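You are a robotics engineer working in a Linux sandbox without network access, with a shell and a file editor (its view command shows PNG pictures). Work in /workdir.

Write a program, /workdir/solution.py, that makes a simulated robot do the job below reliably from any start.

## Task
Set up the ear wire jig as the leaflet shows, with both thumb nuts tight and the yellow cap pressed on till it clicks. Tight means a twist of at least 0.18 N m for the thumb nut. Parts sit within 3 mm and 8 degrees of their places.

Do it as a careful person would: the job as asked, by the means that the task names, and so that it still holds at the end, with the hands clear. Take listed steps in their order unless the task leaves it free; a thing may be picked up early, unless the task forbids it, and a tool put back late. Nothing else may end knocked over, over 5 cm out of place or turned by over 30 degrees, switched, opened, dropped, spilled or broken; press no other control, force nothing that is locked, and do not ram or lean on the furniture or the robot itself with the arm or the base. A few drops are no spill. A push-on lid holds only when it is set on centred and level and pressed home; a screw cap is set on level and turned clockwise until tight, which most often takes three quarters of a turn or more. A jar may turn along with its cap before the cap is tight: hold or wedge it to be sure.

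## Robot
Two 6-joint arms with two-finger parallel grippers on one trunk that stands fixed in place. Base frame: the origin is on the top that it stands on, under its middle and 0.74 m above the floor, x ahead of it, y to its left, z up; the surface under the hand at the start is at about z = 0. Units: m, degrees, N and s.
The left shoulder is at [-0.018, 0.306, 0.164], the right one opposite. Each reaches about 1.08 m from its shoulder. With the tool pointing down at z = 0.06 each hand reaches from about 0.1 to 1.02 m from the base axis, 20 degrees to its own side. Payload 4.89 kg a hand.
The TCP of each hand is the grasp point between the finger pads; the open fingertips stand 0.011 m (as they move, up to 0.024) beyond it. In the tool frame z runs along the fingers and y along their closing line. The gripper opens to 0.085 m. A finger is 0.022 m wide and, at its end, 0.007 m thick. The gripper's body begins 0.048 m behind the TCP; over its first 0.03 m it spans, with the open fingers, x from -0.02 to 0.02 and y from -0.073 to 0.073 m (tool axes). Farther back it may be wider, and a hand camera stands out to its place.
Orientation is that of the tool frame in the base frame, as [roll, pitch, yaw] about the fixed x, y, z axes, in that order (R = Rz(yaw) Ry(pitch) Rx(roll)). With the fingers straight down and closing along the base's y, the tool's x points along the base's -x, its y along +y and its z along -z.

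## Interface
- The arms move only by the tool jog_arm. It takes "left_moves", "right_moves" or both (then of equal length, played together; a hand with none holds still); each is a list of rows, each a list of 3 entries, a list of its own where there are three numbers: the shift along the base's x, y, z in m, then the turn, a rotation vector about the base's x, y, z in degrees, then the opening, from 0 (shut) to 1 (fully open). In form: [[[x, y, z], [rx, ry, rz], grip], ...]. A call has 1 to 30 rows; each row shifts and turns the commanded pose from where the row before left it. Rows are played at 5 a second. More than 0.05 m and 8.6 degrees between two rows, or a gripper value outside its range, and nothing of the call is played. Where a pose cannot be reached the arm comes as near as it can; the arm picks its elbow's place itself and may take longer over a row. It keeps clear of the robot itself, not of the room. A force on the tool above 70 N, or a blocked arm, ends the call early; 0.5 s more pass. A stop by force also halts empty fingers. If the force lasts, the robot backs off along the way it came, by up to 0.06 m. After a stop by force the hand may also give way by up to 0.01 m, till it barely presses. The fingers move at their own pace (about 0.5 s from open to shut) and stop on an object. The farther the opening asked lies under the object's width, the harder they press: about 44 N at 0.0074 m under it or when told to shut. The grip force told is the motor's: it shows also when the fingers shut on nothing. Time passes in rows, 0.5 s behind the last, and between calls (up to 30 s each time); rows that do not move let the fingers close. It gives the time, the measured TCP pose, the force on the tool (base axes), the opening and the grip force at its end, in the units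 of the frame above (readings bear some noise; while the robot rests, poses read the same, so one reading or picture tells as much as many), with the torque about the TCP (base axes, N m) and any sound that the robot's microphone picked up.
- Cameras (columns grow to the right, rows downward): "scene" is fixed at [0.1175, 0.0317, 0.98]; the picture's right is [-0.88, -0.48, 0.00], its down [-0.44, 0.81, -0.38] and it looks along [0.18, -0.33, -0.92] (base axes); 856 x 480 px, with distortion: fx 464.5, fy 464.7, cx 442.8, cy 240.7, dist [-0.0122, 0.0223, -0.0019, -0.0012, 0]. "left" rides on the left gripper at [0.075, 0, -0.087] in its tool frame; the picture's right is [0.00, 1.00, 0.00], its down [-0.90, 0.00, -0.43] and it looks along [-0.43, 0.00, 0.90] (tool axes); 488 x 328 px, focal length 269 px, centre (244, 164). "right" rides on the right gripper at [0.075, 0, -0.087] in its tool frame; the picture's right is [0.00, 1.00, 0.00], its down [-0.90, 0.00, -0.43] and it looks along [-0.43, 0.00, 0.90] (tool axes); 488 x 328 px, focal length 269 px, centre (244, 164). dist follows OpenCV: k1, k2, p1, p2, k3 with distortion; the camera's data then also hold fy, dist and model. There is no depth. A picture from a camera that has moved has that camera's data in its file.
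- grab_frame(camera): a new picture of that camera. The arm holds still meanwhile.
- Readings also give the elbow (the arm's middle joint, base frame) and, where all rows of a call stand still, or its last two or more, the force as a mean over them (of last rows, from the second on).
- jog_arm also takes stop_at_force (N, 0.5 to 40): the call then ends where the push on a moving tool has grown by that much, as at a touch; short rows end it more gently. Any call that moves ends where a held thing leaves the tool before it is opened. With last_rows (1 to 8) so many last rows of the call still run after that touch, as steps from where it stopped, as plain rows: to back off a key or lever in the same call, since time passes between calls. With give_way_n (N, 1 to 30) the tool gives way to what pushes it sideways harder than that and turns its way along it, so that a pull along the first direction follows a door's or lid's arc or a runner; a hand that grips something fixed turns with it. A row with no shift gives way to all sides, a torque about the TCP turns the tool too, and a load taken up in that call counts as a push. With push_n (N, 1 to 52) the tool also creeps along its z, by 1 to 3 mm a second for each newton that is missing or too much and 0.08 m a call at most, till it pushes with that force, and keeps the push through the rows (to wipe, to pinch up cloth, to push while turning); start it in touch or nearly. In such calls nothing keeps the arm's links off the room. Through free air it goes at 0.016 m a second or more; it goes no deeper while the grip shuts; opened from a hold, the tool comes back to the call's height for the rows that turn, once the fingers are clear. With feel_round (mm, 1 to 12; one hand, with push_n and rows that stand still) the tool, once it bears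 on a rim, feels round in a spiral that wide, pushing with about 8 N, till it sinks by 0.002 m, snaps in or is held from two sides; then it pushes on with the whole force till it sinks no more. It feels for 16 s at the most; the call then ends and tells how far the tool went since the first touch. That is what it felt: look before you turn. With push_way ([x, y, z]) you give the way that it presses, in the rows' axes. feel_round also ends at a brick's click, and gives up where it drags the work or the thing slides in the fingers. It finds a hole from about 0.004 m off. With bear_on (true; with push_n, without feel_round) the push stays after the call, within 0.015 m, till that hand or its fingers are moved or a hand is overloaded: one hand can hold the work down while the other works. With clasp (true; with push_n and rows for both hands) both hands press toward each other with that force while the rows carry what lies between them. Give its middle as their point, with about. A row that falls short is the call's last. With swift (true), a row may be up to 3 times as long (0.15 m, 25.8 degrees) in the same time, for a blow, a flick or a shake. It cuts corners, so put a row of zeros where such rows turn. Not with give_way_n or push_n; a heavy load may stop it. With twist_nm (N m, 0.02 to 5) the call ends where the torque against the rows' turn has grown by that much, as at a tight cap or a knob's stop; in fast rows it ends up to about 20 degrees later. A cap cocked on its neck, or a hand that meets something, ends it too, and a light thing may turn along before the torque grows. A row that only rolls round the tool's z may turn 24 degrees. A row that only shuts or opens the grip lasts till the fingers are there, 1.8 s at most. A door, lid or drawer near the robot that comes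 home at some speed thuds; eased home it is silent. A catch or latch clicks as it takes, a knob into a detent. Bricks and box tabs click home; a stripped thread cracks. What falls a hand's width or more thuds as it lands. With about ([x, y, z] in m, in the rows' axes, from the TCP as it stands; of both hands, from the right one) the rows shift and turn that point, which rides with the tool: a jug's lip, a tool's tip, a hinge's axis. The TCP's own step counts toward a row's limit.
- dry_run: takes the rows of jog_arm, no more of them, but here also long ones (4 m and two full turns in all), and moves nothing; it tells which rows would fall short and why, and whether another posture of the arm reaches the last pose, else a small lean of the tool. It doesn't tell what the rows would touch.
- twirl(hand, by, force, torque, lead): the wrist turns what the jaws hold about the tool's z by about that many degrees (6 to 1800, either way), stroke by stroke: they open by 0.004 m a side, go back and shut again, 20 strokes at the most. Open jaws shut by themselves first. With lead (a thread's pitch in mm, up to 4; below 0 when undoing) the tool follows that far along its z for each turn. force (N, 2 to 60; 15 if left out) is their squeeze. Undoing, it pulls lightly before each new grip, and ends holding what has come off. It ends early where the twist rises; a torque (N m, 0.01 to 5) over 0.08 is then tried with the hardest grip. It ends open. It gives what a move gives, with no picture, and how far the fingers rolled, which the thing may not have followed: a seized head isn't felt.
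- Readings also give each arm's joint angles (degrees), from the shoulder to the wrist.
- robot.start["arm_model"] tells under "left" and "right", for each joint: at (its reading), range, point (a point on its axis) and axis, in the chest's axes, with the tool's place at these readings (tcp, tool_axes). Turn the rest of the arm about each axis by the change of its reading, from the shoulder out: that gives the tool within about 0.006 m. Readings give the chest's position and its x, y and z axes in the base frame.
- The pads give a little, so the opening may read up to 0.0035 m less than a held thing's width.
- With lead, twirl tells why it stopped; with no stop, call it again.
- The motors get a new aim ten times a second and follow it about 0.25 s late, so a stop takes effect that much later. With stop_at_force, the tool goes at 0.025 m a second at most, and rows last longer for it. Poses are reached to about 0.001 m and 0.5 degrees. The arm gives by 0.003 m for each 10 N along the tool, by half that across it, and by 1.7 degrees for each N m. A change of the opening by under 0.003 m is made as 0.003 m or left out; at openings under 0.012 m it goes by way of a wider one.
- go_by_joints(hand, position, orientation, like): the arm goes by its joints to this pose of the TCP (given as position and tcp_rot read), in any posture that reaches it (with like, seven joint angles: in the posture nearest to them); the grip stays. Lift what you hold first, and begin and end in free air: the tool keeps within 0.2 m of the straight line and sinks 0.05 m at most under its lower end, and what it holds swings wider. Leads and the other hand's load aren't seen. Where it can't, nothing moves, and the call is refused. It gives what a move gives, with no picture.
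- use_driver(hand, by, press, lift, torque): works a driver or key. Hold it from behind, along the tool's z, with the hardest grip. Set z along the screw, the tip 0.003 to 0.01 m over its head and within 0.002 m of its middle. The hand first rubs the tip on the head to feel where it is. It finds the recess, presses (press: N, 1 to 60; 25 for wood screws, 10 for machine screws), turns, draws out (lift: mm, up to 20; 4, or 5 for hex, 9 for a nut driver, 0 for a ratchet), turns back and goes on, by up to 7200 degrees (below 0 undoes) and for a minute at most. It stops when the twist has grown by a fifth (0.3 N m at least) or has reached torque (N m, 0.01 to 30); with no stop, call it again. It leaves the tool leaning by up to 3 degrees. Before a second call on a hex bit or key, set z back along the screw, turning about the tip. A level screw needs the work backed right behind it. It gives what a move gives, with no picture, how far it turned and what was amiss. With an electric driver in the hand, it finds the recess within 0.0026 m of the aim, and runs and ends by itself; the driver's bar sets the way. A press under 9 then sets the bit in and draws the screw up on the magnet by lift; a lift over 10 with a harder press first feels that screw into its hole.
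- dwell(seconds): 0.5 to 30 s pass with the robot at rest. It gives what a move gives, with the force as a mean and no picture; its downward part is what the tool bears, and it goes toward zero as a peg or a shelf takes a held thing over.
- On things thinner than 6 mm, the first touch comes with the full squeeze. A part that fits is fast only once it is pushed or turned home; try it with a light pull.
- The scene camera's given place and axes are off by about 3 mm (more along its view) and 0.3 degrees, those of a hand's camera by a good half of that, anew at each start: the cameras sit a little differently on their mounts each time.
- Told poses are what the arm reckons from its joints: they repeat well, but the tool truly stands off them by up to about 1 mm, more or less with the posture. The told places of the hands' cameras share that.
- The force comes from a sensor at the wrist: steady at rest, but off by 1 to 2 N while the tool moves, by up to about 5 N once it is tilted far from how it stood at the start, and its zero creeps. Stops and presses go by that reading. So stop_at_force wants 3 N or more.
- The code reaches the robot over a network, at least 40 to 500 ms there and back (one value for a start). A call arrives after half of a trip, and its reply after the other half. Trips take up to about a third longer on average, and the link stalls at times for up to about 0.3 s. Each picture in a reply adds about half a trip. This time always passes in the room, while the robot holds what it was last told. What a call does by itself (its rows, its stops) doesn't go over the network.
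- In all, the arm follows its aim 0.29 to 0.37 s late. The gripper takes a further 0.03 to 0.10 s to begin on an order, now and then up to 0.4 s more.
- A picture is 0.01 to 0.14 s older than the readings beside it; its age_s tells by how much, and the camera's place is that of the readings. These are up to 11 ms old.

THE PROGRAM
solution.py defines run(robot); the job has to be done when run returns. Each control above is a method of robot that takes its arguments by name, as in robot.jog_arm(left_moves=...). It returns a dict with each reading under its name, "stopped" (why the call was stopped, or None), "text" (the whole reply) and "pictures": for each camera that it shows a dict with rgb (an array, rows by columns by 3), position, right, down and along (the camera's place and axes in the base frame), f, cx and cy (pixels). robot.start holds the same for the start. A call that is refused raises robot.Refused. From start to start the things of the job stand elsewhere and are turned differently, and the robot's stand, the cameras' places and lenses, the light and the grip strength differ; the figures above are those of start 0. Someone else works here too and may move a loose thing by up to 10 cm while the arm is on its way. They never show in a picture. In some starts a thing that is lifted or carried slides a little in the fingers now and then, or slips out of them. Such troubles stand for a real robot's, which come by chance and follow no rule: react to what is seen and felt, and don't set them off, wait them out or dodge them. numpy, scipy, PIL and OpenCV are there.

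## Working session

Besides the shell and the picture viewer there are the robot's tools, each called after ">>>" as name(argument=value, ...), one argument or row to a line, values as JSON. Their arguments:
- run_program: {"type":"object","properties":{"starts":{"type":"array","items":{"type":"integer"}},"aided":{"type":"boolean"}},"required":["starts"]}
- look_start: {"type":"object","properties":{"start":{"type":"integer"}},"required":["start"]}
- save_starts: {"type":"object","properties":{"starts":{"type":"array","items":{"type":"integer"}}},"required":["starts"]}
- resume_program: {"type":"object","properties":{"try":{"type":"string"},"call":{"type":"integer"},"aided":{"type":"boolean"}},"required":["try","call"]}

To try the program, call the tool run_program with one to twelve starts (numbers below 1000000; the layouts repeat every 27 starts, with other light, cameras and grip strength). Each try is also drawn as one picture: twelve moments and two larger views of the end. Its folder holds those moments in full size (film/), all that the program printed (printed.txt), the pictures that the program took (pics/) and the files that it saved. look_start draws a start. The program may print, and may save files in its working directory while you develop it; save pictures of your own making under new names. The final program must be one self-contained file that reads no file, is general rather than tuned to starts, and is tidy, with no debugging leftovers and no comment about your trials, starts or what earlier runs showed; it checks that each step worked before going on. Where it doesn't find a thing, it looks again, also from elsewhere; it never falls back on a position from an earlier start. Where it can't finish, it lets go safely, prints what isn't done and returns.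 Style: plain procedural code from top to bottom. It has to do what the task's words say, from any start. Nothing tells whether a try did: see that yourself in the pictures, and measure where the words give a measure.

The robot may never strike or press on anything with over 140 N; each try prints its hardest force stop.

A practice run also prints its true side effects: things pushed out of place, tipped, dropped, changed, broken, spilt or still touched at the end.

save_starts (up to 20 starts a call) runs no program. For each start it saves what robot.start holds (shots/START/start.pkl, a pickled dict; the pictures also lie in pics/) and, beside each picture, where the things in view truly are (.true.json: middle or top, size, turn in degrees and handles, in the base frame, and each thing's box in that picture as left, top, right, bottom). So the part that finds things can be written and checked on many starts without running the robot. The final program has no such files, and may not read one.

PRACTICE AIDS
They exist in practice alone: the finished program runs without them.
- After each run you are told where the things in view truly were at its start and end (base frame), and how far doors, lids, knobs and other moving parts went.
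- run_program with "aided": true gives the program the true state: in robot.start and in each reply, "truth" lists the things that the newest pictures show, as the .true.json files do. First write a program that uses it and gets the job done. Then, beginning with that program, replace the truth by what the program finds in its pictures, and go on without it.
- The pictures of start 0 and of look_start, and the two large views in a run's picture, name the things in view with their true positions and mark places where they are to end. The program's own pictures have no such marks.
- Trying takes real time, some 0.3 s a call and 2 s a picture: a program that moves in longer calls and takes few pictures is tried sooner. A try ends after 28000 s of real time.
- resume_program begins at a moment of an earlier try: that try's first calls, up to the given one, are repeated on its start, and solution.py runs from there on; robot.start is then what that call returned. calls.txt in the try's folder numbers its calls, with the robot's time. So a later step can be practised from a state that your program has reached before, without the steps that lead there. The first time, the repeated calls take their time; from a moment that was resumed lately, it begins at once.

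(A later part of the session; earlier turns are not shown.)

```bash
cd /workdir && cat dev/src/g_* dev/src/h_*
```

```text
# ---------------------------------------------------------------- finding the parts

RESTING = np.array([0.003, 0.003, 0.0002, 0.001, 0.001, 0.2])
LEANING = np.array([0.003, 0.003, 0.003, 0.2, 0.2, 0.2])


def thing_at(kind, T, score=1.0):
    return dict(kind=kind, pose=T, solids=placed(T, KINDS[kind]["solids"]), score=score)


def middle_of(thing):
    return thing["solids"][0][0][:3, 3]


def score_of(thing):
    """How sure a thing is, with a leaning toward upright poses."""
    return thing["score"] + 0.04 * thing["pose"][2, 2]


def jig_so_far(s):
    """The solids of the plate, the rack and the parts that are in their seats."""
    return s["fixtures"][:2] + solids_of(s["seated"])


def grown(solids, by):
    return [(T, half + by, is_round) for T, half, is_round in solids]


def paint(s, view):
    """Add masks to a view: where loose parts can show, the bare bench, and each of the parts' colours."""
    height, width = view["open"].shape
    rays = rays_through(view, np.mgrid[1.5:width:4, 1.5:height:4].T)
    bench, jig, screens = (first_hit(solids, view["eye"][:3, 3], rays) for solids in (
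        s["room"][:1], s["fixtures"] + solids_of(s["seated"]), view["screens"] + s["leaflet"] + s["room"][1:]))
    for name, mask in (("free", np.minimum(bench, jig) < screens), ("bare", bench < np.minimum(jig, screens))):
        mask = cv2.resize(np.uint8(mask), (width, height), interpolation=cv2.INTER_NEAREST)
        view[name] = cv2.erode(mask & view["open"], np.ones((7, 7)))
    image = cv2.GaussianBlur(view["image"], (0, 0), 0.6) + 2
    if view["bare"].sum() > 10000:
        s["bench colour"] = np.median(image[view["bare"] > 0], axis=0)
    red, green, blue = np.moveaxis(image / s["bench colour"], 2, 0)
    light = (red + green + blue) / 3
    metre = view["f"] / view["eye"][2, 3]

    def against(operation, size):
        return light / cv2.morphologyEx(light, operation, np.ones((int(size * metre) | 1,) * 2))

    pit = against(cv2.MORPH_CLOSE, 0.009) < 0.62
    grey = (green > 0.72 * red) & (blue > 0.72 * green) & (blue < 1.6 * red)
    view["colours"] = {name: np.uint8(mask) & view["free"] for name, mask in dict(
        blue=(blue > 1.7 * red) & (blue > 0.25),
        red=green < 0.55 * red,
        gold=(blue < np.interp(light, [1.1, 1.6], [0.63, 0.88]) * green) & (green > 0.62 * red) & ~pit,
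        black=grey & (against(cv2.MORPH_CLOSE, 0.028) < 0.55),
        white=grey & (blue > 0.97 * red) & (light > 0.5) & (against(cv2.MORPH_OPEN, 0.028) > 1.24)).items()}


def likeness(s, thing, views):
    """How well the views show a thing's colour just where it would be: 0 to 1, None if it is out of sight."""
    kind, body = KINDS[thing["kind"]], thing["solids"][:1]
    top = middle_of(thing)[2] + (np.abs(body[0][0][2, :3]) * body[0][1]).max()
    scores, weights = [], []
    for view in views:
        eye = view["eye"][:3, 3]
        if not sample(view["free"], pixels(view, middle_of(thing))[None, None]):
            continue
        across = np.linalg.svd([middle_of(thing) - eye])[2][1:] * (length(body[0][1]) + 0.004)
        spots = middle_of(thing) + np.mgrid[-1:1:40j, -1:1:40j].T @ across
        at, rays = pixels(view, spots), spots - eye
        depth, around = first_hit(body, eye, rays), first_hit(grown(body, 0.004), eye, rays) < np.inf
        inside = depth < np.inf
        hits = eye + np.where(inside, depth, 0)[..., None] * rays
        counted = around & (sample(view["free"], at) > 0) & ~(inside & (first_hit(jig_so_far(s), eye, rays) < depth))
        share = (counted & inside).sum() / inside.sum()
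        if kind["colour"] == "white":
            counted &= ~inside | (hits[..., 2] > top - 0.003)
        for x, y, radius, z in kind["bores"]:
            inside &= length(hits - apply(thing["pose"], np.array([x, y, z]) * MM)) > radius * MM
        if share > 0.5:
            coloured = sample(view["colours"][kind["colour"]], at) > 0
            scores.append((counted & inside & coloured).sum() / max(1, (counted & (inside | coloured)).sum()))
            weights.append(share ** 2 / length(middle_of(thing) - eye))
    return np.average(scores, weights=weights) if scores else None


def part_edges(kind):
    drawing = KINDS[kind]
    return lambda eye: outline(drawing["solids"], drawing["bores"], eye, 0.0015 if drawing["round"] else 0.003)


def refined(s, thing, views, spread=RESTING, reaches=(5, 3.5, 2.5, 1.5)):
    """A thing fitted to the edges in the nearest views, and scored by its edges and its colour."""
    views = [view for view in views if in_sight(view, middle_of(thing)[None], s["room"] + s["leaflet"])[0]]
    views = sorted(views, key=lambda view: length(view["eye"][:3, 3] - middle_of(thing)))[:4]
    T, _, support = fit(views, part_edges(thing["kind"]), thing["pose"], spread, reaches, jig_so_far(s))
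    thing = thing_at(thing["kind"], T)
    return dict(thing, support=support, score=np.sqrt(support * (likeness(s, thing, views) or 0)))


def polished(s, thing, views):
    """The best of several fits that begin a little beside a thing's pose."""
    for _ in range(3):
        about = pose(*middle_of(thing))
        turn = np.degrees(0.003 / length(rim_points(thing["solids"]) - middle_of(thing)).max())
        starts = [about @ pose(**{way: sign * size}) @ inverse(about) @ thing["pose"]
                  for way, size in (("x", 0.003), ("y", 0.003), ("yaw", turn)) for sign in (-1, 1)]
        best = max((refined(s, thing_at(thing["kind"], T), views) for T in starts), key=score_of)
        if best["score"] < thing["score"] + 0.03:
            break
        thing = best
    return thing


def rests(kind, yaws):
    """The poses in which a part can rest on a level top at z = 0."""
    if KINDS[kind]["round"]:
        turns = [pose(), pose(pitch=180)] + [pose(pitch=90, yaw=yaw) for yaw in yaws]
    else:
        turns = [pose(yaw=yaw) for yaw in yaws]
    return [shifted(T, -part_balls(kind, T)[:, 2].min() * UP) for T in turns]


def level_under(s, point):
    return max(0.0, 0.1 - first_hit(jig_so_far(s), np.r_[point[:2], 0.1], -UP[None])[0])


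def centroid(view, kind, T):
    """The middle of the patch that a part's coloured body makes in a view."""
    rim = rim_points(placed(T, KINDS[kind]["solids"][:1]))
    moments = cv2.moments(cv2.convexHull(np.float32(pixels(view, rim))))
    return np.array([moments["m10"], moments["m01"]]) / moments["m00"]


def identify(s, view, spots, colour, views):
    """The part and pose that best explain the spots of one colour in a view, going by all the views."""
    flat = on_level(view, spots, 0.01)[:, :2]
    x, y = np.linalg.eigh(np.cov(flat.T))[1][:, 1]
    heading, extent = np.degrees(np.arctan2(y, x)), np.ptp(flat @ [x, y])
    guesses = []
    for kind, drawing in KINDS.items():
        if drawing["colour"] != colour or not 0.3 < extent / (2 * length(drawing["solids"][0][1])) < 2.5:
            continue
        for T in rests(kind, heading + (np.arange(0, 360, 30) if drawing["round"] else np.r_[-5:6:5, 175:186:5])):
            body = (T @ drawing["solids"][0][0])[:3, 3]
            upright = T[2, 2] > 0.9
            for level, sunk in ((0, 0), (PLATE_TOP, 0), (PLATE_TOP, 0.014), (0.032, 0)):
                middle, top = (on_level(view, spots.mean(0), level - sunk + body[2] * n) for n in (1, 2))
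                if abs(level_under(s, middle) - level) < 0.004 and (not sunk or upright and drawing["pinned"]):
                    guess = shifted(T, middle - body)
                    shifts = [middle - on_level(view, centroid(view, kind, guess), middle[2])]
                    # Of a white part, often the top alone stands out.
                    shifts += [(top - middle) * [1, 1, 0]] if colour == "white" else []
                    guesses += [thing_at(kind, shifted(guess, shift)) for shift in shifts]
    for some, least in (([view], 0.4), (views, 0.3)):
        scores = np.array([likeness(s, guess, some) or 0 for guess in guesses])
        guesses = [guesses[i] for i in np.argsort(-scores) if scores[i] > max(least, scores.max() - 0.2)]
    found = sorted((refined(s, guess, views) for guess in guesses[:12]), key=score_of)
    if found and 0.35 < found[-1]["score"] < 0.8:
        found = [polished(s, thing, views) for thing in found[-1 if len(views) > 4 else -4:]]
    return max(found, key=score_of, default=None)


def patches(s, views):
    """The patches of colour in the views, as (view, pixels, colour), the best seen first."""
    found = []
    for view in views:
        inner = cv2.erode(view["free"], np.ones((5, 5)), borderValue=0)
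        for colour, mask in view["colours"].items():
            count, labels, stats, centres = cv2.connectedComponentsWithStats(
                cv2.morphologyEx(mask, cv2.MORPH_OPEN, np.ones((3, 3))))
            for label in range(1, count):
                place = on_level(view, centres[label], 0.01)
                depth = (place - view["eye"][:3, 3]) @ view["eye"][:3, 2]
                if stats[label, 4] * (depth / view["f"]) ** 2 > 9e-5 and length(place - s["jig"][:3, 3]) < 0.56:
                    spots = np.argwhere(labels == label)
                    rank = length(place - view["eye"][:3, 3]) + (not inner[tuple(spots.T)].all())
                    found.append((rank + 2 * (colour in ("black", "white")), view, spots[:, ::-1], colour))
    return [patch[1:] for patch in sorted(found, key=lambda patch: patch[0])]


def covers(things, view, spots):
    solids = grown(solids_of(things), 0.003)
    rays = rays_through(view, spots[::len(spots) // 50 + 1])
    return (first_hit(solids, view["eye"][:3, 3], rays) < np.inf).mean() > 0.6


def enter(s, thing):
    """List a thing as loose, unless its place is better explained by one that is listed."""
    rivals = [other for other in s["loose"] if min(distance(solid, middle_of(thing)) for solid in other["solids"]) < 0.004]
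    if all(thing["score"] > other["score"] for other in rivals):
        s["loose"] = without(s["loose"], rivals) + [thing]


def take_stock(s, views):
    """Bring the list of loose things up to date with new views.  What is no part is kept as a stranger."""
    for view in views:
        paint(s, view)
    scores = [likeness(s, thing, views) for thing in s["loose"]]
    s["loose"] = [thing for thing, score in zip(s["loose"], scores) if score is None or score > 0.3]
    s["strangers"] = [thing for thing in s["strangers"]
                      if not any(in_sight(view, middle_of(thing)[None], margin=40)[0] for view in views)]
    unknown = []
    for view, spots, colour in patches(s, views):
        seated = [thing for thing in s["seated"] if colour in (KINDS[thing["kind"]]["colour"], "black", "white")]
        if not covers(s["loose"] + seated, view, spots):
            thing = identify(s, view, spots, colour, views)
            if thing and thing["score"] > 0.5:
                enter(s, thing)
            elif colour != "white" and view["bare"][tuple(spots.T[::-1])].mean() > 0.9:
                unknown.append((view, spots))
    for view, spots in unknown:
        (x, y), size, yaw = cv2.minAreaRect(np.float32(on_level(view, spots, 0.008)[:, :2] / MM))
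        if min(size) > 12 and not covers(s["loose"] + s["strangers"], view, spots):
            s["strangers"].append(dict(solids=[(pose(x * MM, y * MM, 0.007, yaw=yaw), np.r_[size, 14] * MM / 2, False)]))


def survey(s, views=()):
    """Look the whole bench over, each time from other places."""
    views, turn = list(views), next(s["turns"])
    lean, side, away, near = [(0, None, 0.3, -0.16), (28, 90, 0.3, -0.2), (15, 270, 0.36, -0.12)][turn % 3]
    ys = np.linspace(0.3, -0.3, 4) if turn == 0 else np.linspace(0.42, -0.3, 5)
    for x, y in [(0.1, y) for y in ys] + [(near, y) for y in ys[::-1]]:
        with contextlib.suppress(NoWay):
            views.append(look_at(s, apply(s["jig"], [x, y, 0.01]), away, lean, side))
    take_stock(s, views)


def look_round(s, thing, lean=28, views=()):
    """Add two close views of a thing, from new sides, to some views."""
    rim = rim_points(thing["solids"])
    point, away = (rim.min(0) + rim.max(0)) / 2, 0.18 + 0.4 * np.ptp(rim, axis=0).max()
    for _ in range(2):
        views = [*views, look_at(s, point, away, lean, unlike=views)]
        paint(s, views[-1])
    return views


def examine(s, thing):
    """Look closely at where a thing was seen, and list anew what lies there."""
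    views = look_round(s, thing)
    s["loose"] = without(s["loose"], [thing])
    take_stock(s, views)
    again = refined(s, thing, views)
    if again["score"] > 0.5:
        enter(s, again)


def trust(s, thing):
    """How sure a thing is one of the jig's parts; far from the jig lie those of other work."""
    return thing["score"] - np.interp(length(middle_of(thing) - s["jig"][:3, 3]), [0.38, 0.44], [0, 0.12])


def find(s, kind):
    """A loose part of a kind, freshly seen from close by.  The longer the search, the less sure it has to be."""
    for least in (0.68, 0.65, 0.62, 0.58, 0.55):
        examined = []
        for _ in range(8):
            things = [thing for thing in s["loose"] if thing["kind"] == kind]
            things.sort(key=lambda thing: (distance(s["fixtures"][0], middle_of(thing)) > 0.025, -trust(s, thing)))
            seen = [thing for thing in things if any(length(middle_of(thing) - place) < 0.03 for place in examined)]
            for thing in seen:
                if trust(s, thing) > least:
                    return thing
            for thing in without(things, seen)[:1]:
                examined.append(middle_of(thing))
                thing["score"] = 0.5
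                with contextlib.suppress(NoWay):
                    examine(s, thing)
        survey(s)
    raise Trouble(f"no {kind} was found")


# ---------------------------------------------------------------- choosing a grip

RELEASE = 0.006


def raised(T):
    return shifted(T, 0.03 * UP)


def backed_off(T):
    """Where the hand waits before it goes by way of raised(T) to a pose, and where it returns to."""
    return shifted(raised(T), -0.025 * T[..., :3, 2])


def alike(kind):
    """The turns that leave a part as it was."""
    return np.array([pose(yaw=yaw) for yaw in range(0, 360, KINDS[kind]["repeat"])])


@functools.cache
def grips(kind):
    """Ways to hold a part: costs, lower for surer ones, tool poses in the part's frame, widths and openings."""
    found = []
    for x, z, yaw, width, height, dislike in KINDS[kind]["holds"]:
        line = np.linspace([x, 0, z - height / 2], [x, 0, z + height / 2], 40) * MM
        tip = fingertip(width * MM)
        for flip, tilt, past, over in itertools.product((0,) if KINDS[kind]["round"] else (0, 180), range(-170, 181, 10),
                                                        (4.5, 8, 11, 15, 19), (-1.5, 1.8, 3, 5.5)):
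            # The fingertip reaches so far past the hold's middle, and stays so far over its lower edge.
            T = pose(pitch=tilt) @ DOWN
            end = np.array([(past - 11 * abs(T[0, 0])) * (1 if tilt < 0 else -1), 0, over + 11 * abs(T[2, 0])])
            T = pose(*line[0], yaw=yaw + flip) @ shifted(T, end * MM - tip * T[:3, 2])
            across, _, along = apply(inverse(T), line).T
            on_pad = (np.abs(across) < 0.011) & (along < tip)
            if height * on_pad.mean() > 5.5:
                cost = 24 / (height * on_pad.mean()) + 80 * abs(across[on_pad].mean()) + dislike
                found += [(cost + extra, T, width * MM, (width + slack) * MM) for slack, extra in ((10, 0), (5, 1.2))]
    if KINDS[kind]["round"]:
        # A part that lies close along something else can still be taken by its two ends.
        tall = rim_points(KINDS[kind]["solids"])[:, 2].max()
        for side, past in itertools.product((-6, 0, 6), (2, 4, 8)):
            T = pose(z=tall / 2, roll=90, yaw=-90) @ shifted(DOWN, [side * MM, 0, fingertip(tall) - past * MM])
            found.append((6 + abs(side) / 10 - past / 5, T, tall, tall + 0.006))
    return [np.array(column) for column in zip(*found)]


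def leaning(T):
    """A cost for tool poses that do not point straight down."""
    lean = angle_between(T[..., :3, 2], -UP)
    return np.where(lean < 72, lean / 25, np.inf)


def cramped(s, T, opening, solids):
    """For rows of tool poses, a cost for leaning and for want of room on the way down to them."""
    cost = np.where(np.isfinite(leaning(T)), 0.0, np.inf)
    for passing in (T, backed_off(T), shifted(T, 0.012 * UP), raised(T)):
        rows = np.isfinite(cost)
        hand, arm = clearance(s, passing[rows], opening, solids)
        tight = np.maximum(0, 1.3 - hand / 0.004) ** 2 + np.maximum(0, 1.2 - arm / 0.007) ** 2
        cost[rows] = np.where((hand > 0.0012) & (arm > -0.003), np.maximum(cost[rows], tight), np.inf)
    return cost + leaning(T)


def ways_to_take(s, thing, goals, solids):
    """The best ways to take a thing so that it can be set down in one of the goals, each with its cost."""
    costs, in_part, widths, openings = grips(thing["kind"])
    takes = thing["pose"] @ alike(thing["kind"]) @ in_part[:, None]
    puts = goals @ in_part[:, None]
    at_least = costs + leaning(takes).min(1) + leaning(puts).min(1)
    ways = []
    for i in np.argsort(at_least):
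        if np.isinf(at_least[i]) or len(ways) > 10 and at_least[i] > ways[0]["cost"]:
            break
        take = cramped(s, takes[i], openings[i], solids)
        if np.isfinite(take).any():
            put = cramped(s, puts[i], widths[i] + RELEASE, solids)
            swing = length((joints_for(takes[i])[:, None] - joints_for(puts[i])) * JOINT_WEIGHTS)
            total = costs[i] + take[:, None] + put + swing / 2
            ways += [dict(cost=row.min(), take=T, put=puts[i][row.argmin()], width=widths[i], opening=openings[i],
                          goals=goals) for row, T in zip(total, takes[i]) if np.isfinite(row.min())]
            ways.sort(key=lambda way: way["cost"])
    return ways[:30]


def least_cost(ways):
    return ways[0]["cost"] if ways else np.inf


def resting_places(s, kind, T, solids):
    """Poses for a part, tilted as in T and turned all ways, on a roomy and handy spot of the bench."""
    spots = apply(s["jig"], np.mgrid[-0.22:0.15:0.01, -0.3:0.31:0.01, 0:1].reshape(3, -1).T)
    room = np.min([distance(solid, spots) for solid in without(solids, s["room"][:1])], axis=0)
    spot = spots[np.argmax(np.minimum(room, 0.1) - 0.3 * np.maximum(0, 0.45 - length(spots - SHOULDER)))]
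    rim = part_balls(kind, T)[:, :3]
    T = shifted(T, -np.r_[rim[:, :2].mean(0), rim[:, 2].min()])
    return np.array([pose(*spot, yaw=yaw) @ T for yaw in range(0, 360, 30)])


def plan(s, thing, seats):
    """Ways to take a thing to its seat, or else to a resting place from which that is easier."""
    kind, solids = thing["kind"], obstacles(s, [thing])
    is_round = KINDS[kind]["round"]
    ways, goals = ways_to_take(s, thing, seats, solids), seats
    for pitch, bother in [(0, 1.5)] + [(90, 2.5)] * is_round:
        if least_cost(ways) < 7:
            break
        places = resting_places(s, kind, pose(pitch=pitch), solids)
        distinct = places[:1] if is_round and not pitch else places
        onward = np.resize([least_cost(ways_to_take(s, thing_at(kind, T), goals, solids)) for T in distinct], 12)
        for limit in onward.min() + np.array([0.3, 1.5])[:len(distinct)]:
            handy = places[onward < limit]
            handy = np.vstack([handy, handy @ pose(yaw=180)]) if pitch else handy
            if len(handy) and limit + bother < least_cost(ways):
                detours = ways_to_take(s, thing, handy, solids)
                ways += [dict(way, cost=max(way["cost"], limit) + bother) for way in detours]
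                ways.sort(key=lambda way: way["cost"])
        goals = np.vstack([goals, places[np.isfinite(onward)]])
    return ways


def stand_over(s, poses, opening, solids):
    """Go to above the handiest of some tool poses that the arm can get to; tell which, or None."""
    cost = cramped(s, poses, opening, solids)
    cost += length((joints_for(poses) - joints_for(s["aim"])) * JOINT_WEIGHTS) / 2
    for i in np.argsort(cost)[:12]:
        if np.isfinite(cost[i]) and travel(s, backed_off(poses[i]), [poses[i]]):
            return poses[i]
    return None
```

```bash
cd /workdir && cat dev/src/i_* dev/src/z_*
```

```text
# ---------------------------------------------------------------- taking and setting down


def feel_down(s, T, beyond, force):
    """Go straight to a pose and on below it till the tool meets something; tell how far above the pose that was."""
    stopped = play(s, straight(s["aim"], T, 0.004) + straight(T, shifted(T, -beyond * UP), 0.002),
                   stop_at_force=force)["stopped"]
    if stopped and "changed by as much" not in stopped:
        raise Trouble(stopped)
    return s["tool"][2, 3] - T[2, 3]


def withdraw(s):
    here = s["aim"]
    move(s, straight(here, raised(here), 0.008) + straight(raised(here), backed_off(here)))


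def let_go(s):
    set_opening(s, max(s["width"], s["held"]["width"]) + RELEASE)
    s["held"] = None


def take(s, thing, ways):
    """Take a thing in the first of the ways that the arm can follow to its end, and tell which that was."""
    for way in ways:
        s["opening"] = way["opening"]
        if clear_way(s, backed_off(way["put"]), [way["put"]]) and travel(s, backed_off(way["take"]), [way["take"]]):
            break
    else:
        raise NoWay(f"the {thing['kind']} cannot be got at")
    view = snap(s)
    paint(s, view)
    seen = refined(s, thing, [view], RESTING * [0.3, 0.3, 0, 0, 0, 0.1])
    if likeness(s, thing, [view]) is None:
        seen = thing
    if seen["score"] < 0.45 or length(middle_of(seen) - middle_of(thing)) > 0.004:
        raise Trouble(f"the {thing['kind']} is no longer where it was")
    in_hand = inverse(way["take"]) @ thing["pose"]
    tool = seen["pose"] @ inverse(in_hand)
    move(s, straight(s["aim"], raised(tool)))
    if feel_down(s, tool, 0, 5) > 0.003:
        raise Trouble(f"the fingers met something on the way to the {thing['kind']}")
    set_opening(s, max(0, way["width"] - 0.01))
    if not -0.004 < s["width"] - way["width"] < 0.002:
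        set_opening(s, max(way["opening"], s["width"] + RELEASE))
        raise Trouble(f"the fingers did not close on the {thing['kind']}")
    miss = (tool[:3, 3] - s["tool"][:3, 3]) @ tool[:3, :3]
    s["held"] = dict(kind=thing["kind"], pose=shifted(in_hand, miss * [1, 0, 1]), width=way["width"])
    s["loose"] = without(s["loose"], [thing])
    stopped = play(s, straight(s["aim"], raised(s["aim"]), 0.005), stop_at_force=30)["stopped"]
    if stopped:
        if s["width"] > way["width"] - 0.005:
            let_go(s)
        raise Trouble(f"the {thing['kind']} did not come along")
    s["clicked"] &= thing["kind"] != "pivot cap"
    move(s, straight(s["aim"], backed_off(tool)))
    return way


def check_hold(s, view):
    """Measure in a view how the held part sits in the fingers."""
    view = dict(view, eye=inverse(view["tool"]) @ view["eye"], screens=[])
    spread = [0.001, 0.0003, 0.0002, 0, 0.01, 0]
    T = fit([view], part_edges(s["held"]["kind"]), s["held"]["pose"], spread, (4, 3, 2, 1.5))[0]
    s["held"] = dict(s["held"], pose=T)


def plate_offset(s, view):
    """How far off its known place the plate appears in a view: the arm's own error in that posture."""
    screens = s["fixtures"][2:] + solids_of(s["seated"])
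    if s["held"]:
        screens += placed(view["tool"] @ s["held"]["pose"], KINDS[s["held"]["kind"]]["solids"])
    T, _, support = fit([view], plate_edges, s["jig"], [0.001, 0.001, 0.0002, 0, 0, 0], (4, 3, 2, 1.5), grown(screens, 0.001))
    return (T - s["jig"])[:3, 3] * (support > 0.3)


def put_down(s, places):
    """Set the held part down on the bench."""
    held = s["held"]
    tool = stand_over(s, places @ inverse(held["pose"]), held["width"] + RELEASE, without(obstacles(s), s["room"][:1]))
    if tool is None:
        raise NoWay(f"there is no way to put the {held['kind']} down")
    move(s, straight(s["aim"], raised(tool)))
    feel_down(s, tool, 0.02, 4)
    s["loose"].append(thing_at(held["kind"], tool @ held["pose"]))
    let_go(s)
    withdraw(s)


def insert(s, seats):
    """Bring the held part into its seat, as far as it goes without being fastened."""
    kind, width = s["held"]["kind"], s["held"]["width"]
    entry, proud = KINDS[kind]["entry"] * MM, KINDS[kind]["proud"] * MM
    tool = stand_over(s, seats @ inverse(s["held"]["pose"]), width + RELEASE, obstacles(s))
    if tool is None:
        raise NoWay(f"the {kind} cannot be brought to its seat as it is held")
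    seat = tool @ s["held"]["pose"]
    for push, wide in ((10, 2.5), (15, 5)):
        for height in (0.03, entry + 0.004, entry + 0.003):
            view = snap(s)
            check_hold(s, view)
            tool = shifted(seat, plate_offset(s, view)) @ inverse(s["held"]["pose"])
            if feel_down(s, shifted(tool, height * UP), 0, 6) > 0.002:
                break
        if feel_down(s, shifted(tool, proud * UP), 0.006, 7) < 0.002:
            return
        reply = play(s, [s["aim"]] * 2, push_n=push, feel_round=wide, push_way=[0, 0, -1])
        s["aim"] = s["tool"]
        if s["width"] < width - 0.005:
            raise Trouble(f"the {kind} left the fingers")
        if s["tool"][2, 3] - tool[2, 3] < (entry + proud) / 2 or "it sank" in reply["text"]:
            return
        move(s, straight(s["aim"], raised(tool), 0.008))
    raise Trouble(f"the {kind} did not go into its seat")


# ---------------------------------------------------------------- fastening and checking

TIGHT = 0.27


def come_down_on(s, point, opening, swing):
    """Bring the fingertips down to a point, and tell how far above it they were stopped.

    The hand stands as upright as it can, with room to sink further and to roll by swing degrees either way.
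    """
    s["opening"] = opening
    outward = np.degrees(np.arctan2(*(point - SHOULDER)[1::-1]))
    for lean in (0, 1.5, 3, 5, 10, 20):
        over = pose(*point, pitch=lean, yaw=outward)
        poses = np.array([over @ pose(z=fingertip(opening), yaw=yaw) @ DOWN for yaw in range(0, 360, 15)])
        for roll in (-swing, 0, swing):
            poses = poses[clearance(s, poses @ pose(z=0.005, yaw=roll), opening, [])[1] > 0.007]
        if len(poses) and (tool := stand_over(s, poses, opening, obstacles(s))) is not None:
            return feel_down(s, tool, 0, 5)
    raise NoWay("the hand cannot stand upright there")


def tighten(s, seat):
    """Run down the thumb nut that stands on its stud, some turns at a time, till it is tight."""
    for _ in range(12):
        if come_down_on(s, apply(seat, [0, 0, 0.0095]), 0.034, 45) > 0.002:
            raise Trouble("the fingers do not get round the thumb nut")
        reply = note(s, s["robot"].twirl(hand="right", by=800, force=30, torque=TIGHT, lead=1))
        s["aim"] = s["tool"]
        set_opening(s, 0.036)
        withdraw(s)
        if "rose to the torque" in reply["text"]:
            return
    raise Trouble("the thumb nut did not get tight")


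def press(s, thing, force):
    """Press on a thing's top with the shut fingers, harder and harder, till it clicks or the force is reached."""
    top = np.r_[thing["pose"][:2, 3], rim_points(thing["solids"])[:, 2].max()]
    come_down_on(s, top - 0.002 * UP, 0, 0)
    touch, rest = s["aim"], s["force"][2]
    for depth in np.arange(0.002, 0.03, 0.0015):
        if play(s, [shifted(touch, -depth * UP)])["stopped"] or s["clicked"] or s["force"][2] - rest > force:
            break
    play(s, straight(s["aim"], touch, 0.004))
    withdraw(s)


def as_seated(s, kind, seat, views):
    """A part as it is found at its seat in some views."""
    views = [dict(view, eye=shifted(view["eye"], -plate_offset(s, view))) for view in views]
    guesses = [thing_at(kind, shifted(seat, up * UP)) for up in np.arange(0, 0.016, 0.003)]
    spread = [0.0005, 0.0005, 0.003, 0.03, 0.03, 0.03]
    return max((refined(s, guess, views, spread) for guess in guesses), key=score_of)


def inspect(s, kind, seat):
    """Look closely at a seat.  Returns the part that is there, with its height over the seat, or None."""
    views = []
    for least in (0.62, 0.55):
        views = look_round(s, thing_at(kind, seat), 40, views)
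        thing = as_seated(s, kind, seat, views)
        x, y, height = (thing["pose"] - seat)[:3, 3]
        if thing["score"] > least and np.hypot(x, y) < 0.0025 and angle_between(thing["pose"][:3, 2], UP) < 6:
            s["loose"] = [other for other in s["loose"] if length(middle_of(other) - middle_of(thing)) > 0.009]
            return dict(thing, height=height)
    return None


# ---------------------------------------------------------------- the job

HOME = 0.002


def recover(s):
    """After trouble: get the hand empty and clear of everything."""
    note(s, s["robot"].dwell(seconds=2))
    s["aim"], held = s["tool"], s["held"]
    dropped = held and s["width"] < held["width"] - 0.005
    if dropped:
        s["held"] = None
    if s["tool"][2, 3] < 0.09:
        withdraw(s)
    if dropped:
        take_stock(s, look_round(s, thing_at(held["kind"], pose(*s["tool"][:2, 3]))))
        survey(s)
    elif held:
        for tilt in (np.eye(4), pose(pitch=90), s["tool"] @ held["pose"]):
            with contextlib.suppress(NoWay):
                return put_down(s, resting_places(s, held["kind"], tilt, obstacles(s)))
        raise NoWay(f"there is no way to put the {held['kind']} down")


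def fetch(s, kind, seat):
    """Find a part and set it into its seat, by way of resting places where it has to be gripped anew."""
    seats = seat @ alike(kind)
    for _ in range(4):
        thing = find(s, kind)
        way = take(s, thing, plan(s, thing, seats))
        if way["goals"] is seats:
            insert(s, seats)
            let_go(s)
            return withdraw(s)
        put_down(s, way["goals"])
    raise Trouble(f"no fitting grip on the {kind} was found")


def fasten(s, thing, seat):
    """Tighten or press home a part that is in its seat, if it needs that; returns the part as it is then seen."""
    kind = thing["kind"]
    if kind == "thumb nut":
        tighten(s, seat)
    elif kind == "pivot cap":
        press(s, thing, 55)
        if not s["clicked"]:
            raise Trouble("the pivot cap did not click")
    elif thing["height"] > HOME and kind != "bending lever":
        press(s, thing, 25)
    else:
        return thing
    return inspect(s, kind, seat)


def do_step(s, kind, seat, look_first=False):
    """Fit one part and see that it sits.  After trouble the step goes on from how things then stand."""
    trouble = None
    for _ in range(10):
        try:
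            if trouble:
                recover(s)
            thing = look_first and inspect(s, kind, seat)
            look_first = True
            if not thing:
                fetch(s, kind, seat)
                thing = inspect(s, kind, seat)
            thing = thing and fasten(s, thing, seat)
            if not thing:
                survey(s)
            elif thing["height"] < HOME:
                return s["seated"].append(thing_at(kind, seat))
            elif kind != "thumb nut":
                s["loose"].append(thing)
                look_first = False
            raise Trouble(f"the {kind} does not sit in its place")
        except (Trouble, s["robot"].Refused) as why:
            trouble = why
    raise Trouble(trouble)


def get_bearings(s):
    """Find the jig, the leaflet and the loose parts."""
    for tries_left in (2, 1, 0):
        try:
            clear_the_stage(s)
            find_jig(s)
            find_leaflet(s)
            return survey(s, calibrate(s))
        except Trouble:
            if not tries_left:
                raise
            recover(s)


def check_all(s):
    """Look the finished jig over, and see again to any part that does not seem to sit."""
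    views = look_round(s, dict(solids=s["fixtures"][:1]))
    for thing in list(s["seated"]):
        kind, seat, others = thing["kind"], thing["pose"], without(s["seated"], [thing])
        seen = as_seated(dict(s, seated=others), kind, seat, views)
        if seen["score"] < 0.5 or length((seen["pose"] - seat)[:3, 3]) > 0.003:
            s["seated"] = others
            do_step(s, kind, seat, look_first=True)


def stand_clear(s):
    """Leave the hand empty and high above the bench."""
    for _ in range(3):
        with contextlib.suppress(Trouble, s["robot"].Refused):
            recover(s)
            if travel(s, pose(0.3, -0.25, 0.4) @ DOWN):
                return
    if s["held"]:
        with contextlib.suppress(Trouble):
            feel_down(s, s["aim"], s["aim"][2, 3], 4)
            let_go(s)
            withdraw(s)


def run(robot):
    s = dict(robot=robot, room=[], leaflet=[], fixtures=[], loose=[], strangers=[], seated=[], barred=[],
             held=None, clicked=False, opening=FULLY_OPEN, mount=np.eye(4), turns=itertools.count())
    note(s, robot.start)
    s["aim"], s["camera"] = s["tool"], inverse(s["tool"]) @ told_pose(robot.start["pictures"]["right"])
    try:
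        get_bearings(s)
        for kind, seat in STEPS:
            do_step(s, kind, s["jig"] @ seat)
        check_all(s)
        print("The jig is set up.")
    except (Trouble, robot.Refused) as why:
        missing = Counter(kind for kind, _ in STEPS) - Counter(thing["kind"] for thing in s["seated"])
        print(f"Stopped, as {why}.  Not fitted: {', '.join(missing.elements()) or 'none, but not all is checked'}.")
    stand_clear(s)
```

```bash
cd /workdir && cat dev/show.py dev/debug.py dev/trace.txt dev/lib.py dev/ed.py; ls runs | tail -14; ls runs/017_start111
```

```text
# show.py run from to : condensed log
import sys,re,glob
f=glob.glob('/workdir/runs/'+sys.argv[1].replace('/','_start'))[0];a,b=(int(x) for x in (sys.argv[2:4] or (0,9999)));pat=sys.argv[4] if len(sys.argv)>4 else ''
for l in open(f+'/log.txt'):
    m=re.match(r'\[(\d+) (\d+)s cpu\d+\] *(.*)',l)
    if not m: print(l.rstrip());continue
    if not a<=int(m[1])<=b or not re.search(pat,l): continue
    t=m[3]
    for x,y in ((r"'head pan[^']*'(, )?",''),(r"'hardest press[^']*'(, )?",''),(r'"right joints allow[^"]*"(, )?',''),(r'stopped in row \d+ .right hand.: (.*?); the comm.*?(?=\[)',r'\1 '),(r"(?<!Trouble.)(, )?[\"']stopped in row.*",''),(r' M \[.*?\]',''),(r' \[\]$',''),(r"\[[\"']stopped in row.*",''),('the force on the tool changed by as much as was asked','TOUCH'),(r"; the commanded pose[^'\"]*",''),(r"'",''),(', ',' '),(r'stop_at_force','saf'),(r'kind: |pose: |np\.\w+',''),(r'(\d)\.0\b',r'\1'),(r'\b0\.',r'.'),('jog_arm','j'),('the right tool went since the first touch','went')): t=re.sub(x,y,t)
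    print(m[1],t[:230])

# ---- development only
import pickle as _pickle, time as _time, traceback as _tb, sys as _sys
_log = open('log.txt', 'w', buffering=1)
_views = []
_D = dict(n=0, clock=0, truth=None)
def xyz(T): return np.r_[T[:3,3]*1000,Rotation.from_matrix(T[:3,:3]).as_euler('xyz',degrees=True)].round(1).tolist()
def _short(v):
    if isinstance(v,np.ndarray): return xyz(v) if v.shape==(4,4) else (v.round(4).tolist() if v.size<10 else f'arr{v.shape}')
        if 'image' in v: return f"view{v.get('n')}"
        if 'robot' in v: return 's'
        if 'text' in v: return 'reply'
        return {k:_short(x) for k,x in v.items() if k not in('solids','views')}
    if isinstance(v,(list,tuple)): return [_short(x) for x in v] if len(v)<14 else f'list{len(v)}'
    if isinstance(v,(float,np.floating)): return round(float(v),4)
    return v
def log(*a): print(f"[{_D['n']} {_D['clock']:.0f}s cpu{_time.process_time():.0f}]", *a, file=_log)
def _trace(name):
    f = globals().get(name)
    if not f: return
    def g(*a, **k):
        try: r = f(*a, **k)
        except Exception as e:
            log('!!', name, repr(e)); raise
        log(name, str(_short([x for x in a if not (isinstance(x,dict) and 'robot' in x)]))[:260], str(_short(k) or '')[:100], '->', _short(r)); return r
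    globals()[name] = g
class _Robot:
    def __init__(self, robot): self._r = robot; self.start = robot.start; self.Refused = robot.Refused
    def __getattr__(self, name):
        def call(**k):
            _D['n'] += 1
            try: r = getattr(self._r, name)(**k)
            except Exception as e:
                log('REFUSED', name, e); raise
            _D['clock'] = r.get('clock', _D['clock'])
            if name == 'grab_frame': _D['truth'] = r.get('truth')
            elif name == 'dry_run':
                if 'would fall' in r['text']: log('  dry', r['text'][-150:])
            else:
                extra = [l for l in r['text'].split('\n') if not l.startswith(('left_', 'right_', 'chest', 'clock'))]
                o = {a: _short(b) for a, b in k.items() if 'moves' not in a}
                log('  ', name, len(k.get('right_moves', [])), o or '', r['right_position'], r['right_tcp_rot'], 'F', r['right_force'], 'M', r['right_moment'], 'w', r['right_opening'], r['right_grasp_force'], r['stopped'] or '', extra or '')
            return r
        return call
_make_view = make_view
def make_view(s, picture):
    v = _make_view(s, picture); v['n'] = _D['n']
    _views.append(dict(n=_D['n'], picture=picture, truth=_D['truth'], s={k: (list(x) if isinstance(x,list) else x) for k, x in s.items() if k in ('tool','width','opening','mount','jig','room','leaflet','fixtures','aim','camera')},
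        things={k:[{a:b for a,b in t.items() if a!='views'} for t in s[k]] for k in ('loose','seated')}, held=s['held'] and {a:b for a,b in s['held'].items() if a!='views'}))
    return v
for _n in TRACE: _trace(_n)
_run = run
def run(robot):
    try: _run(_Robot(robot))
    except Exception:
        log(_tb.format_exc()); raise
    finally:
        for v in _views: v['picture'] = dict(v['picture'], rgb=cv2.imencode('.png', v['picture']['rgb'])[1])
        _pickle.dump(_views, open('views.pkl', 'wb'))
find take put_down insert tighten press as_seated recover survey feel_down do_step check_all
# loads the solution's sources into the caller's namespace, plus helpers to load saved pictures as views
import glob,pickle,json,os,sys,time
for _f in sorted(glob.glob('/workdir/dev/src/[a-y]*.py')): exec(compile(open(_f).read(),_f,'exec'))
np.set_printoptions(suppress=True,precision=4,linewidth=160)
def picture(path):
    d=json.load(open(path.replace('.png','.json')))
    d={k:(np.array(v) if isinstance(v,list) else v) for k,v in d.items()}
    d['rgb']=cv2.imread(path)[:,:,::-1].copy(); return d
def blank(): return dict(room=[],leaflet=[],fixtures=[],loose=[],strangers=[],seated=[],held=None,barred=[],opening=0.085,width=0.085,mount=np.eye(4))
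def save(name,im): cv2.imwrite(name,np.ascontiguousarray(np.clip(im,0,255).astype(np.uint8)[:,:,::-1]) if im.ndim==3 else im)
def grid(ims,cols):
    h=max(i.shape[0] for i in ims);w=max(i.shape[1] for i in ims)
    M=np.zeros(((len(ims)+cols-1)//cols*h,cols*w,3),np.uint8)
    for k,i in enumerate(ims): M[k//cols*h:k//cols*h+i.shape[0],k%cols*w:k%cols*w+i.shape[1]]=np.clip(i if i.ndim==3 else i[...,None],0,255)
    return M
def xyz(T): return np.r_[T[:3,3]*1000,Rotation.from_matrix(T[:3,:3]).as_euler('xyz',degrees=True)].round(1)
OFFY=[0,-.05,-.3,0,-.3,0,0,0,-.1,-.3,-.2,-.2,0,-.15,0,-.1,0,-.2,-.3,-.05,0,-.2,-.35,-.05,0,-.2,0]
def off(s): return np.array([-.05 if s%27 in (15,22) else 0,OFFY[s%27],0])
def load_run(folder):
    L=pickle.load(open(folder+'/views.pkl','rb'))
    for v in L: v['picture']['rgb']=cv2.imdecode(v['picture']['rgb'],1)
    return L
def true_things(tr):
    if isinstance(tr,dict): tr=tr.get('things') or sum([x['things'] if isinstance(x,dict) else x for x in tr.values()],[])
    return tr or []
DATA=sorted(glob.glob('/workdir/runs/01[1-3]_start*'),key=lambda f:int(f.split('start')[1])%27)
def dataset(folder):
    """state, views (calibrated), merged truth"""
    L=load_run(folder); s=blank(); s.update(L[-1]['s']); set_jig(s,s['jig']); s.setdefault('camera',inverse(L[3]['s']['tool'])@told_pose(L[3]['picture'])); views=[]; T={}
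    for v in L:
        w=make_view(dict(s,tool=v['s']['tool'],width=v['s']['width']),v['picture']); w['n']=v['n']; w['truth']=true_things(v['truth']); views.append(w)
        for t in w['truth']:
            if not any(u['name']==t['name'] and length(np.array(u['centre'])-t['centre'])<0.004 for u in T.values()): T[len(T)]=t
    return s,views,list(T.values())
def crop(v,p,r=0.03,n=160,things=(),image=None):
    rr=r/((p-v['eye'][:3,3])@v['eye'][:3,2])*v['f'];y,x=np.mgrid[-rr:rr:n*1j,-rr:rr:n*1j];c=pixels(v,p)
    im=np.clip(sample(v['image'] if image is None else image,c+np.dstack([x,y]),cv2.INTER_CUBIC),0,255)
    if image is None: im=np.clip(im*150/max(60,np.median(im)),0,255)
    im=np.ascontiguousarray(im.astype(np.uint8))
    for t in things:
        P,_=part_edges(t['kind'])(apply(inverse(t['pose']),v['eye'][:3,3]))
        for q in (pixels(v,apply(t['pose'],P))-c+rr)/(2*rr)*(n-1): cv2.circle(im,(int(round(q[0])),int(round(q[1]))),1,(0,255,255),-1)
    return im
def maskim(v):
    im=np.dstack([v['free']*90.]*3).astype(np.float32)
    for c,col in dict(blue=(0,80,255),red=(255,0,0),gold=(255,200,0),black=(160,0,200),white=(255,255,255)).items(): im[v['colours'][c]>0]=col
    return im
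def sub(p,a,b):
    import glob
    p=glob.glob('/workdir/dev/src/'+p+'*')[0];t=open(p).read();assert t.count(a)==1,(p,a,t.count(a));open(p,'w').write(t.replace(a,b))
def between(p,a,b,new):
    import glob
    p=glob.glob('/workdir/dev/src/'+p+'*')[0];t=open(p).read();i=t.index(a);j=t.index(b,i+1) if b else len(t);open(p,'w').write(t[:i]+new+t[j:])
016_start85
016_start93
016_start94
016_start96
017_start103
017_start110
017_start111
017_start113
017_start114
017_start115
017_start116
017_start117
017_start118
017_start119
calls.txt
film
film.png
log.txt
pics
printed.txt
solution.py
views.pkl
```

```bash
cd /workdir && python dev/show.py 017/111 170 330 'find|take|put_down|insert|as_seated|recover|do_step|!!|feel_down|heard' | cut -c1-260 | tail -50
```

```text
170 as_seated [thumb nut [283.8 -197.8 32 0 0 0] [view167 view170]]  -> {thumb nut [283.7 -197.7 37.6 .3 .2 0] score: .824 support: .8768}
173 feel_down [[283.8 -197.8 64.9 -180 0 -90.2] 0 5]  -> .0005
179 feel_down [[283.8 -197.8 64.9 180 0 -165.2] 0 5]  -> .0006
185 feel_down [[283.8 -197.8 64.9 180 0 119.8] 0 5]  -> .0002
194 as_seated [thumb nut [283.8 -197.8 32 0 0 0] [view191 view194]]  -> {thumb nut [284.3 -197.9 31.6 -.4 -.9 0] score: .865 support: .9151}
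194 do_step [thumb nut [283.8 -197.8 32 0 0 0]]  -> None
200 find [bending lever]  -> {bending lever [470.7 -413.9 -.2 0 0 -103] score: .8071 support: .7583}
207 feel_down [[457.4 -472.5 27.3 180 -0 76.7] 0 5]  -> -.0003
210 take [{bending lever [470.7 -413.9 -.2 0 0 -103] score: .8071 support: .7583} list30]  -> {cost: 3.3548 take: [457.2 -472.4 27.3 180 -0 77] put: [377.9 -305.7 47.5 180 0 90] width: .012 opening: .022 goals: arr(1 4 4)}
214 feel_down [[378.3 -305.1 77.2 -180 -.1 90] 0 6]  -> 0
216 feel_down [[378.3 -305.1 71.2 180 -.1 90] 0 6]  -> .0001
218 feel_down [[378.1 -305.1 70.2 180 -.1 90] 0 6]  -> -.0005
219 feel_down [[378.1 -305.1 47.2 180 -.1 90] .006 7]  -> .0078
220 insert [arr(1 4 4)]  -> None
228 as_seated [bending lever [377.8 -245.7 20 0 0 -90] [view225 view228]]  -> {bending lever [377.9 -246.2 21.3 1.7 -4 -88.9] score: .7751 support: .7443}
228 do_step [bending lever [377.8 -245.7 20 0 0 -90]]  -> None
234 find [pivot cap]  -> {pivot cap [272.9 -117.6 -.7 0 0 0] score: .8773 support: .875}
240 feel_down [[272.7 -117.7 26.8 -180 -0 135] 0 5]  -> .0004
243 take [{pivot cap [272.9 -117.6 -.7 0 0 0] score: .8773 support: .875} list30]  -> {cost: 3.1055 take: [272.9 -117.6 26.8 -180 -0 135] put: [377.8 -245.7 59.5 -180 0 105] width: .022 opening: .032 goals: arr(24 4 4)}
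247 feel_down [[378.1 -245.6 89.9 180 .2 105] 0 6]  -> -.0001
249 feel_down [[378 -245.6 71.9 180 .4 105] 0 6]  -> .0006
251 feel_down [[378 -245.8 70.9 -180 .7 105] 0 6]  -> .0007
252 feel_down [[378 -245.8 61.9 -180 .7 105] .006 7]  -> .0031
253 insert [arr(24 4 4)]  -> None
261 as_seated [pivot cap [377.8 -245.7 32 0 0 0] [view258 view261]]  -> {pivot cap [378.3 -245.7 49.5 -.7 1.5 -0] score: .4997 support: .3503}
267 as_seated [pivot cap [377.8 -245.7 32 0 0 0] [view258 view261 view264 view267]]  -> {pivot cap [378.7 -246.3 48.3 -.6 2.1 -0] score: .414 support: .2949}
298 recover []  -> None
304 as_seated [pivot cap [377.8 -245.7 32 0 0 0] [view301 view304]]  -> {pivot cap [380.1 -245.6 47.3 -2.2 4.2 -.3] score: .437 support: .2818}
310 as_seated [pivot cap [377.8 -245.7 32 0 0 0] [view301 view304 view307 view310]]  -> {pivot cap [378.3 -245.3 32.6 3.2 .6 0] score: .3907 support: .3343}
```

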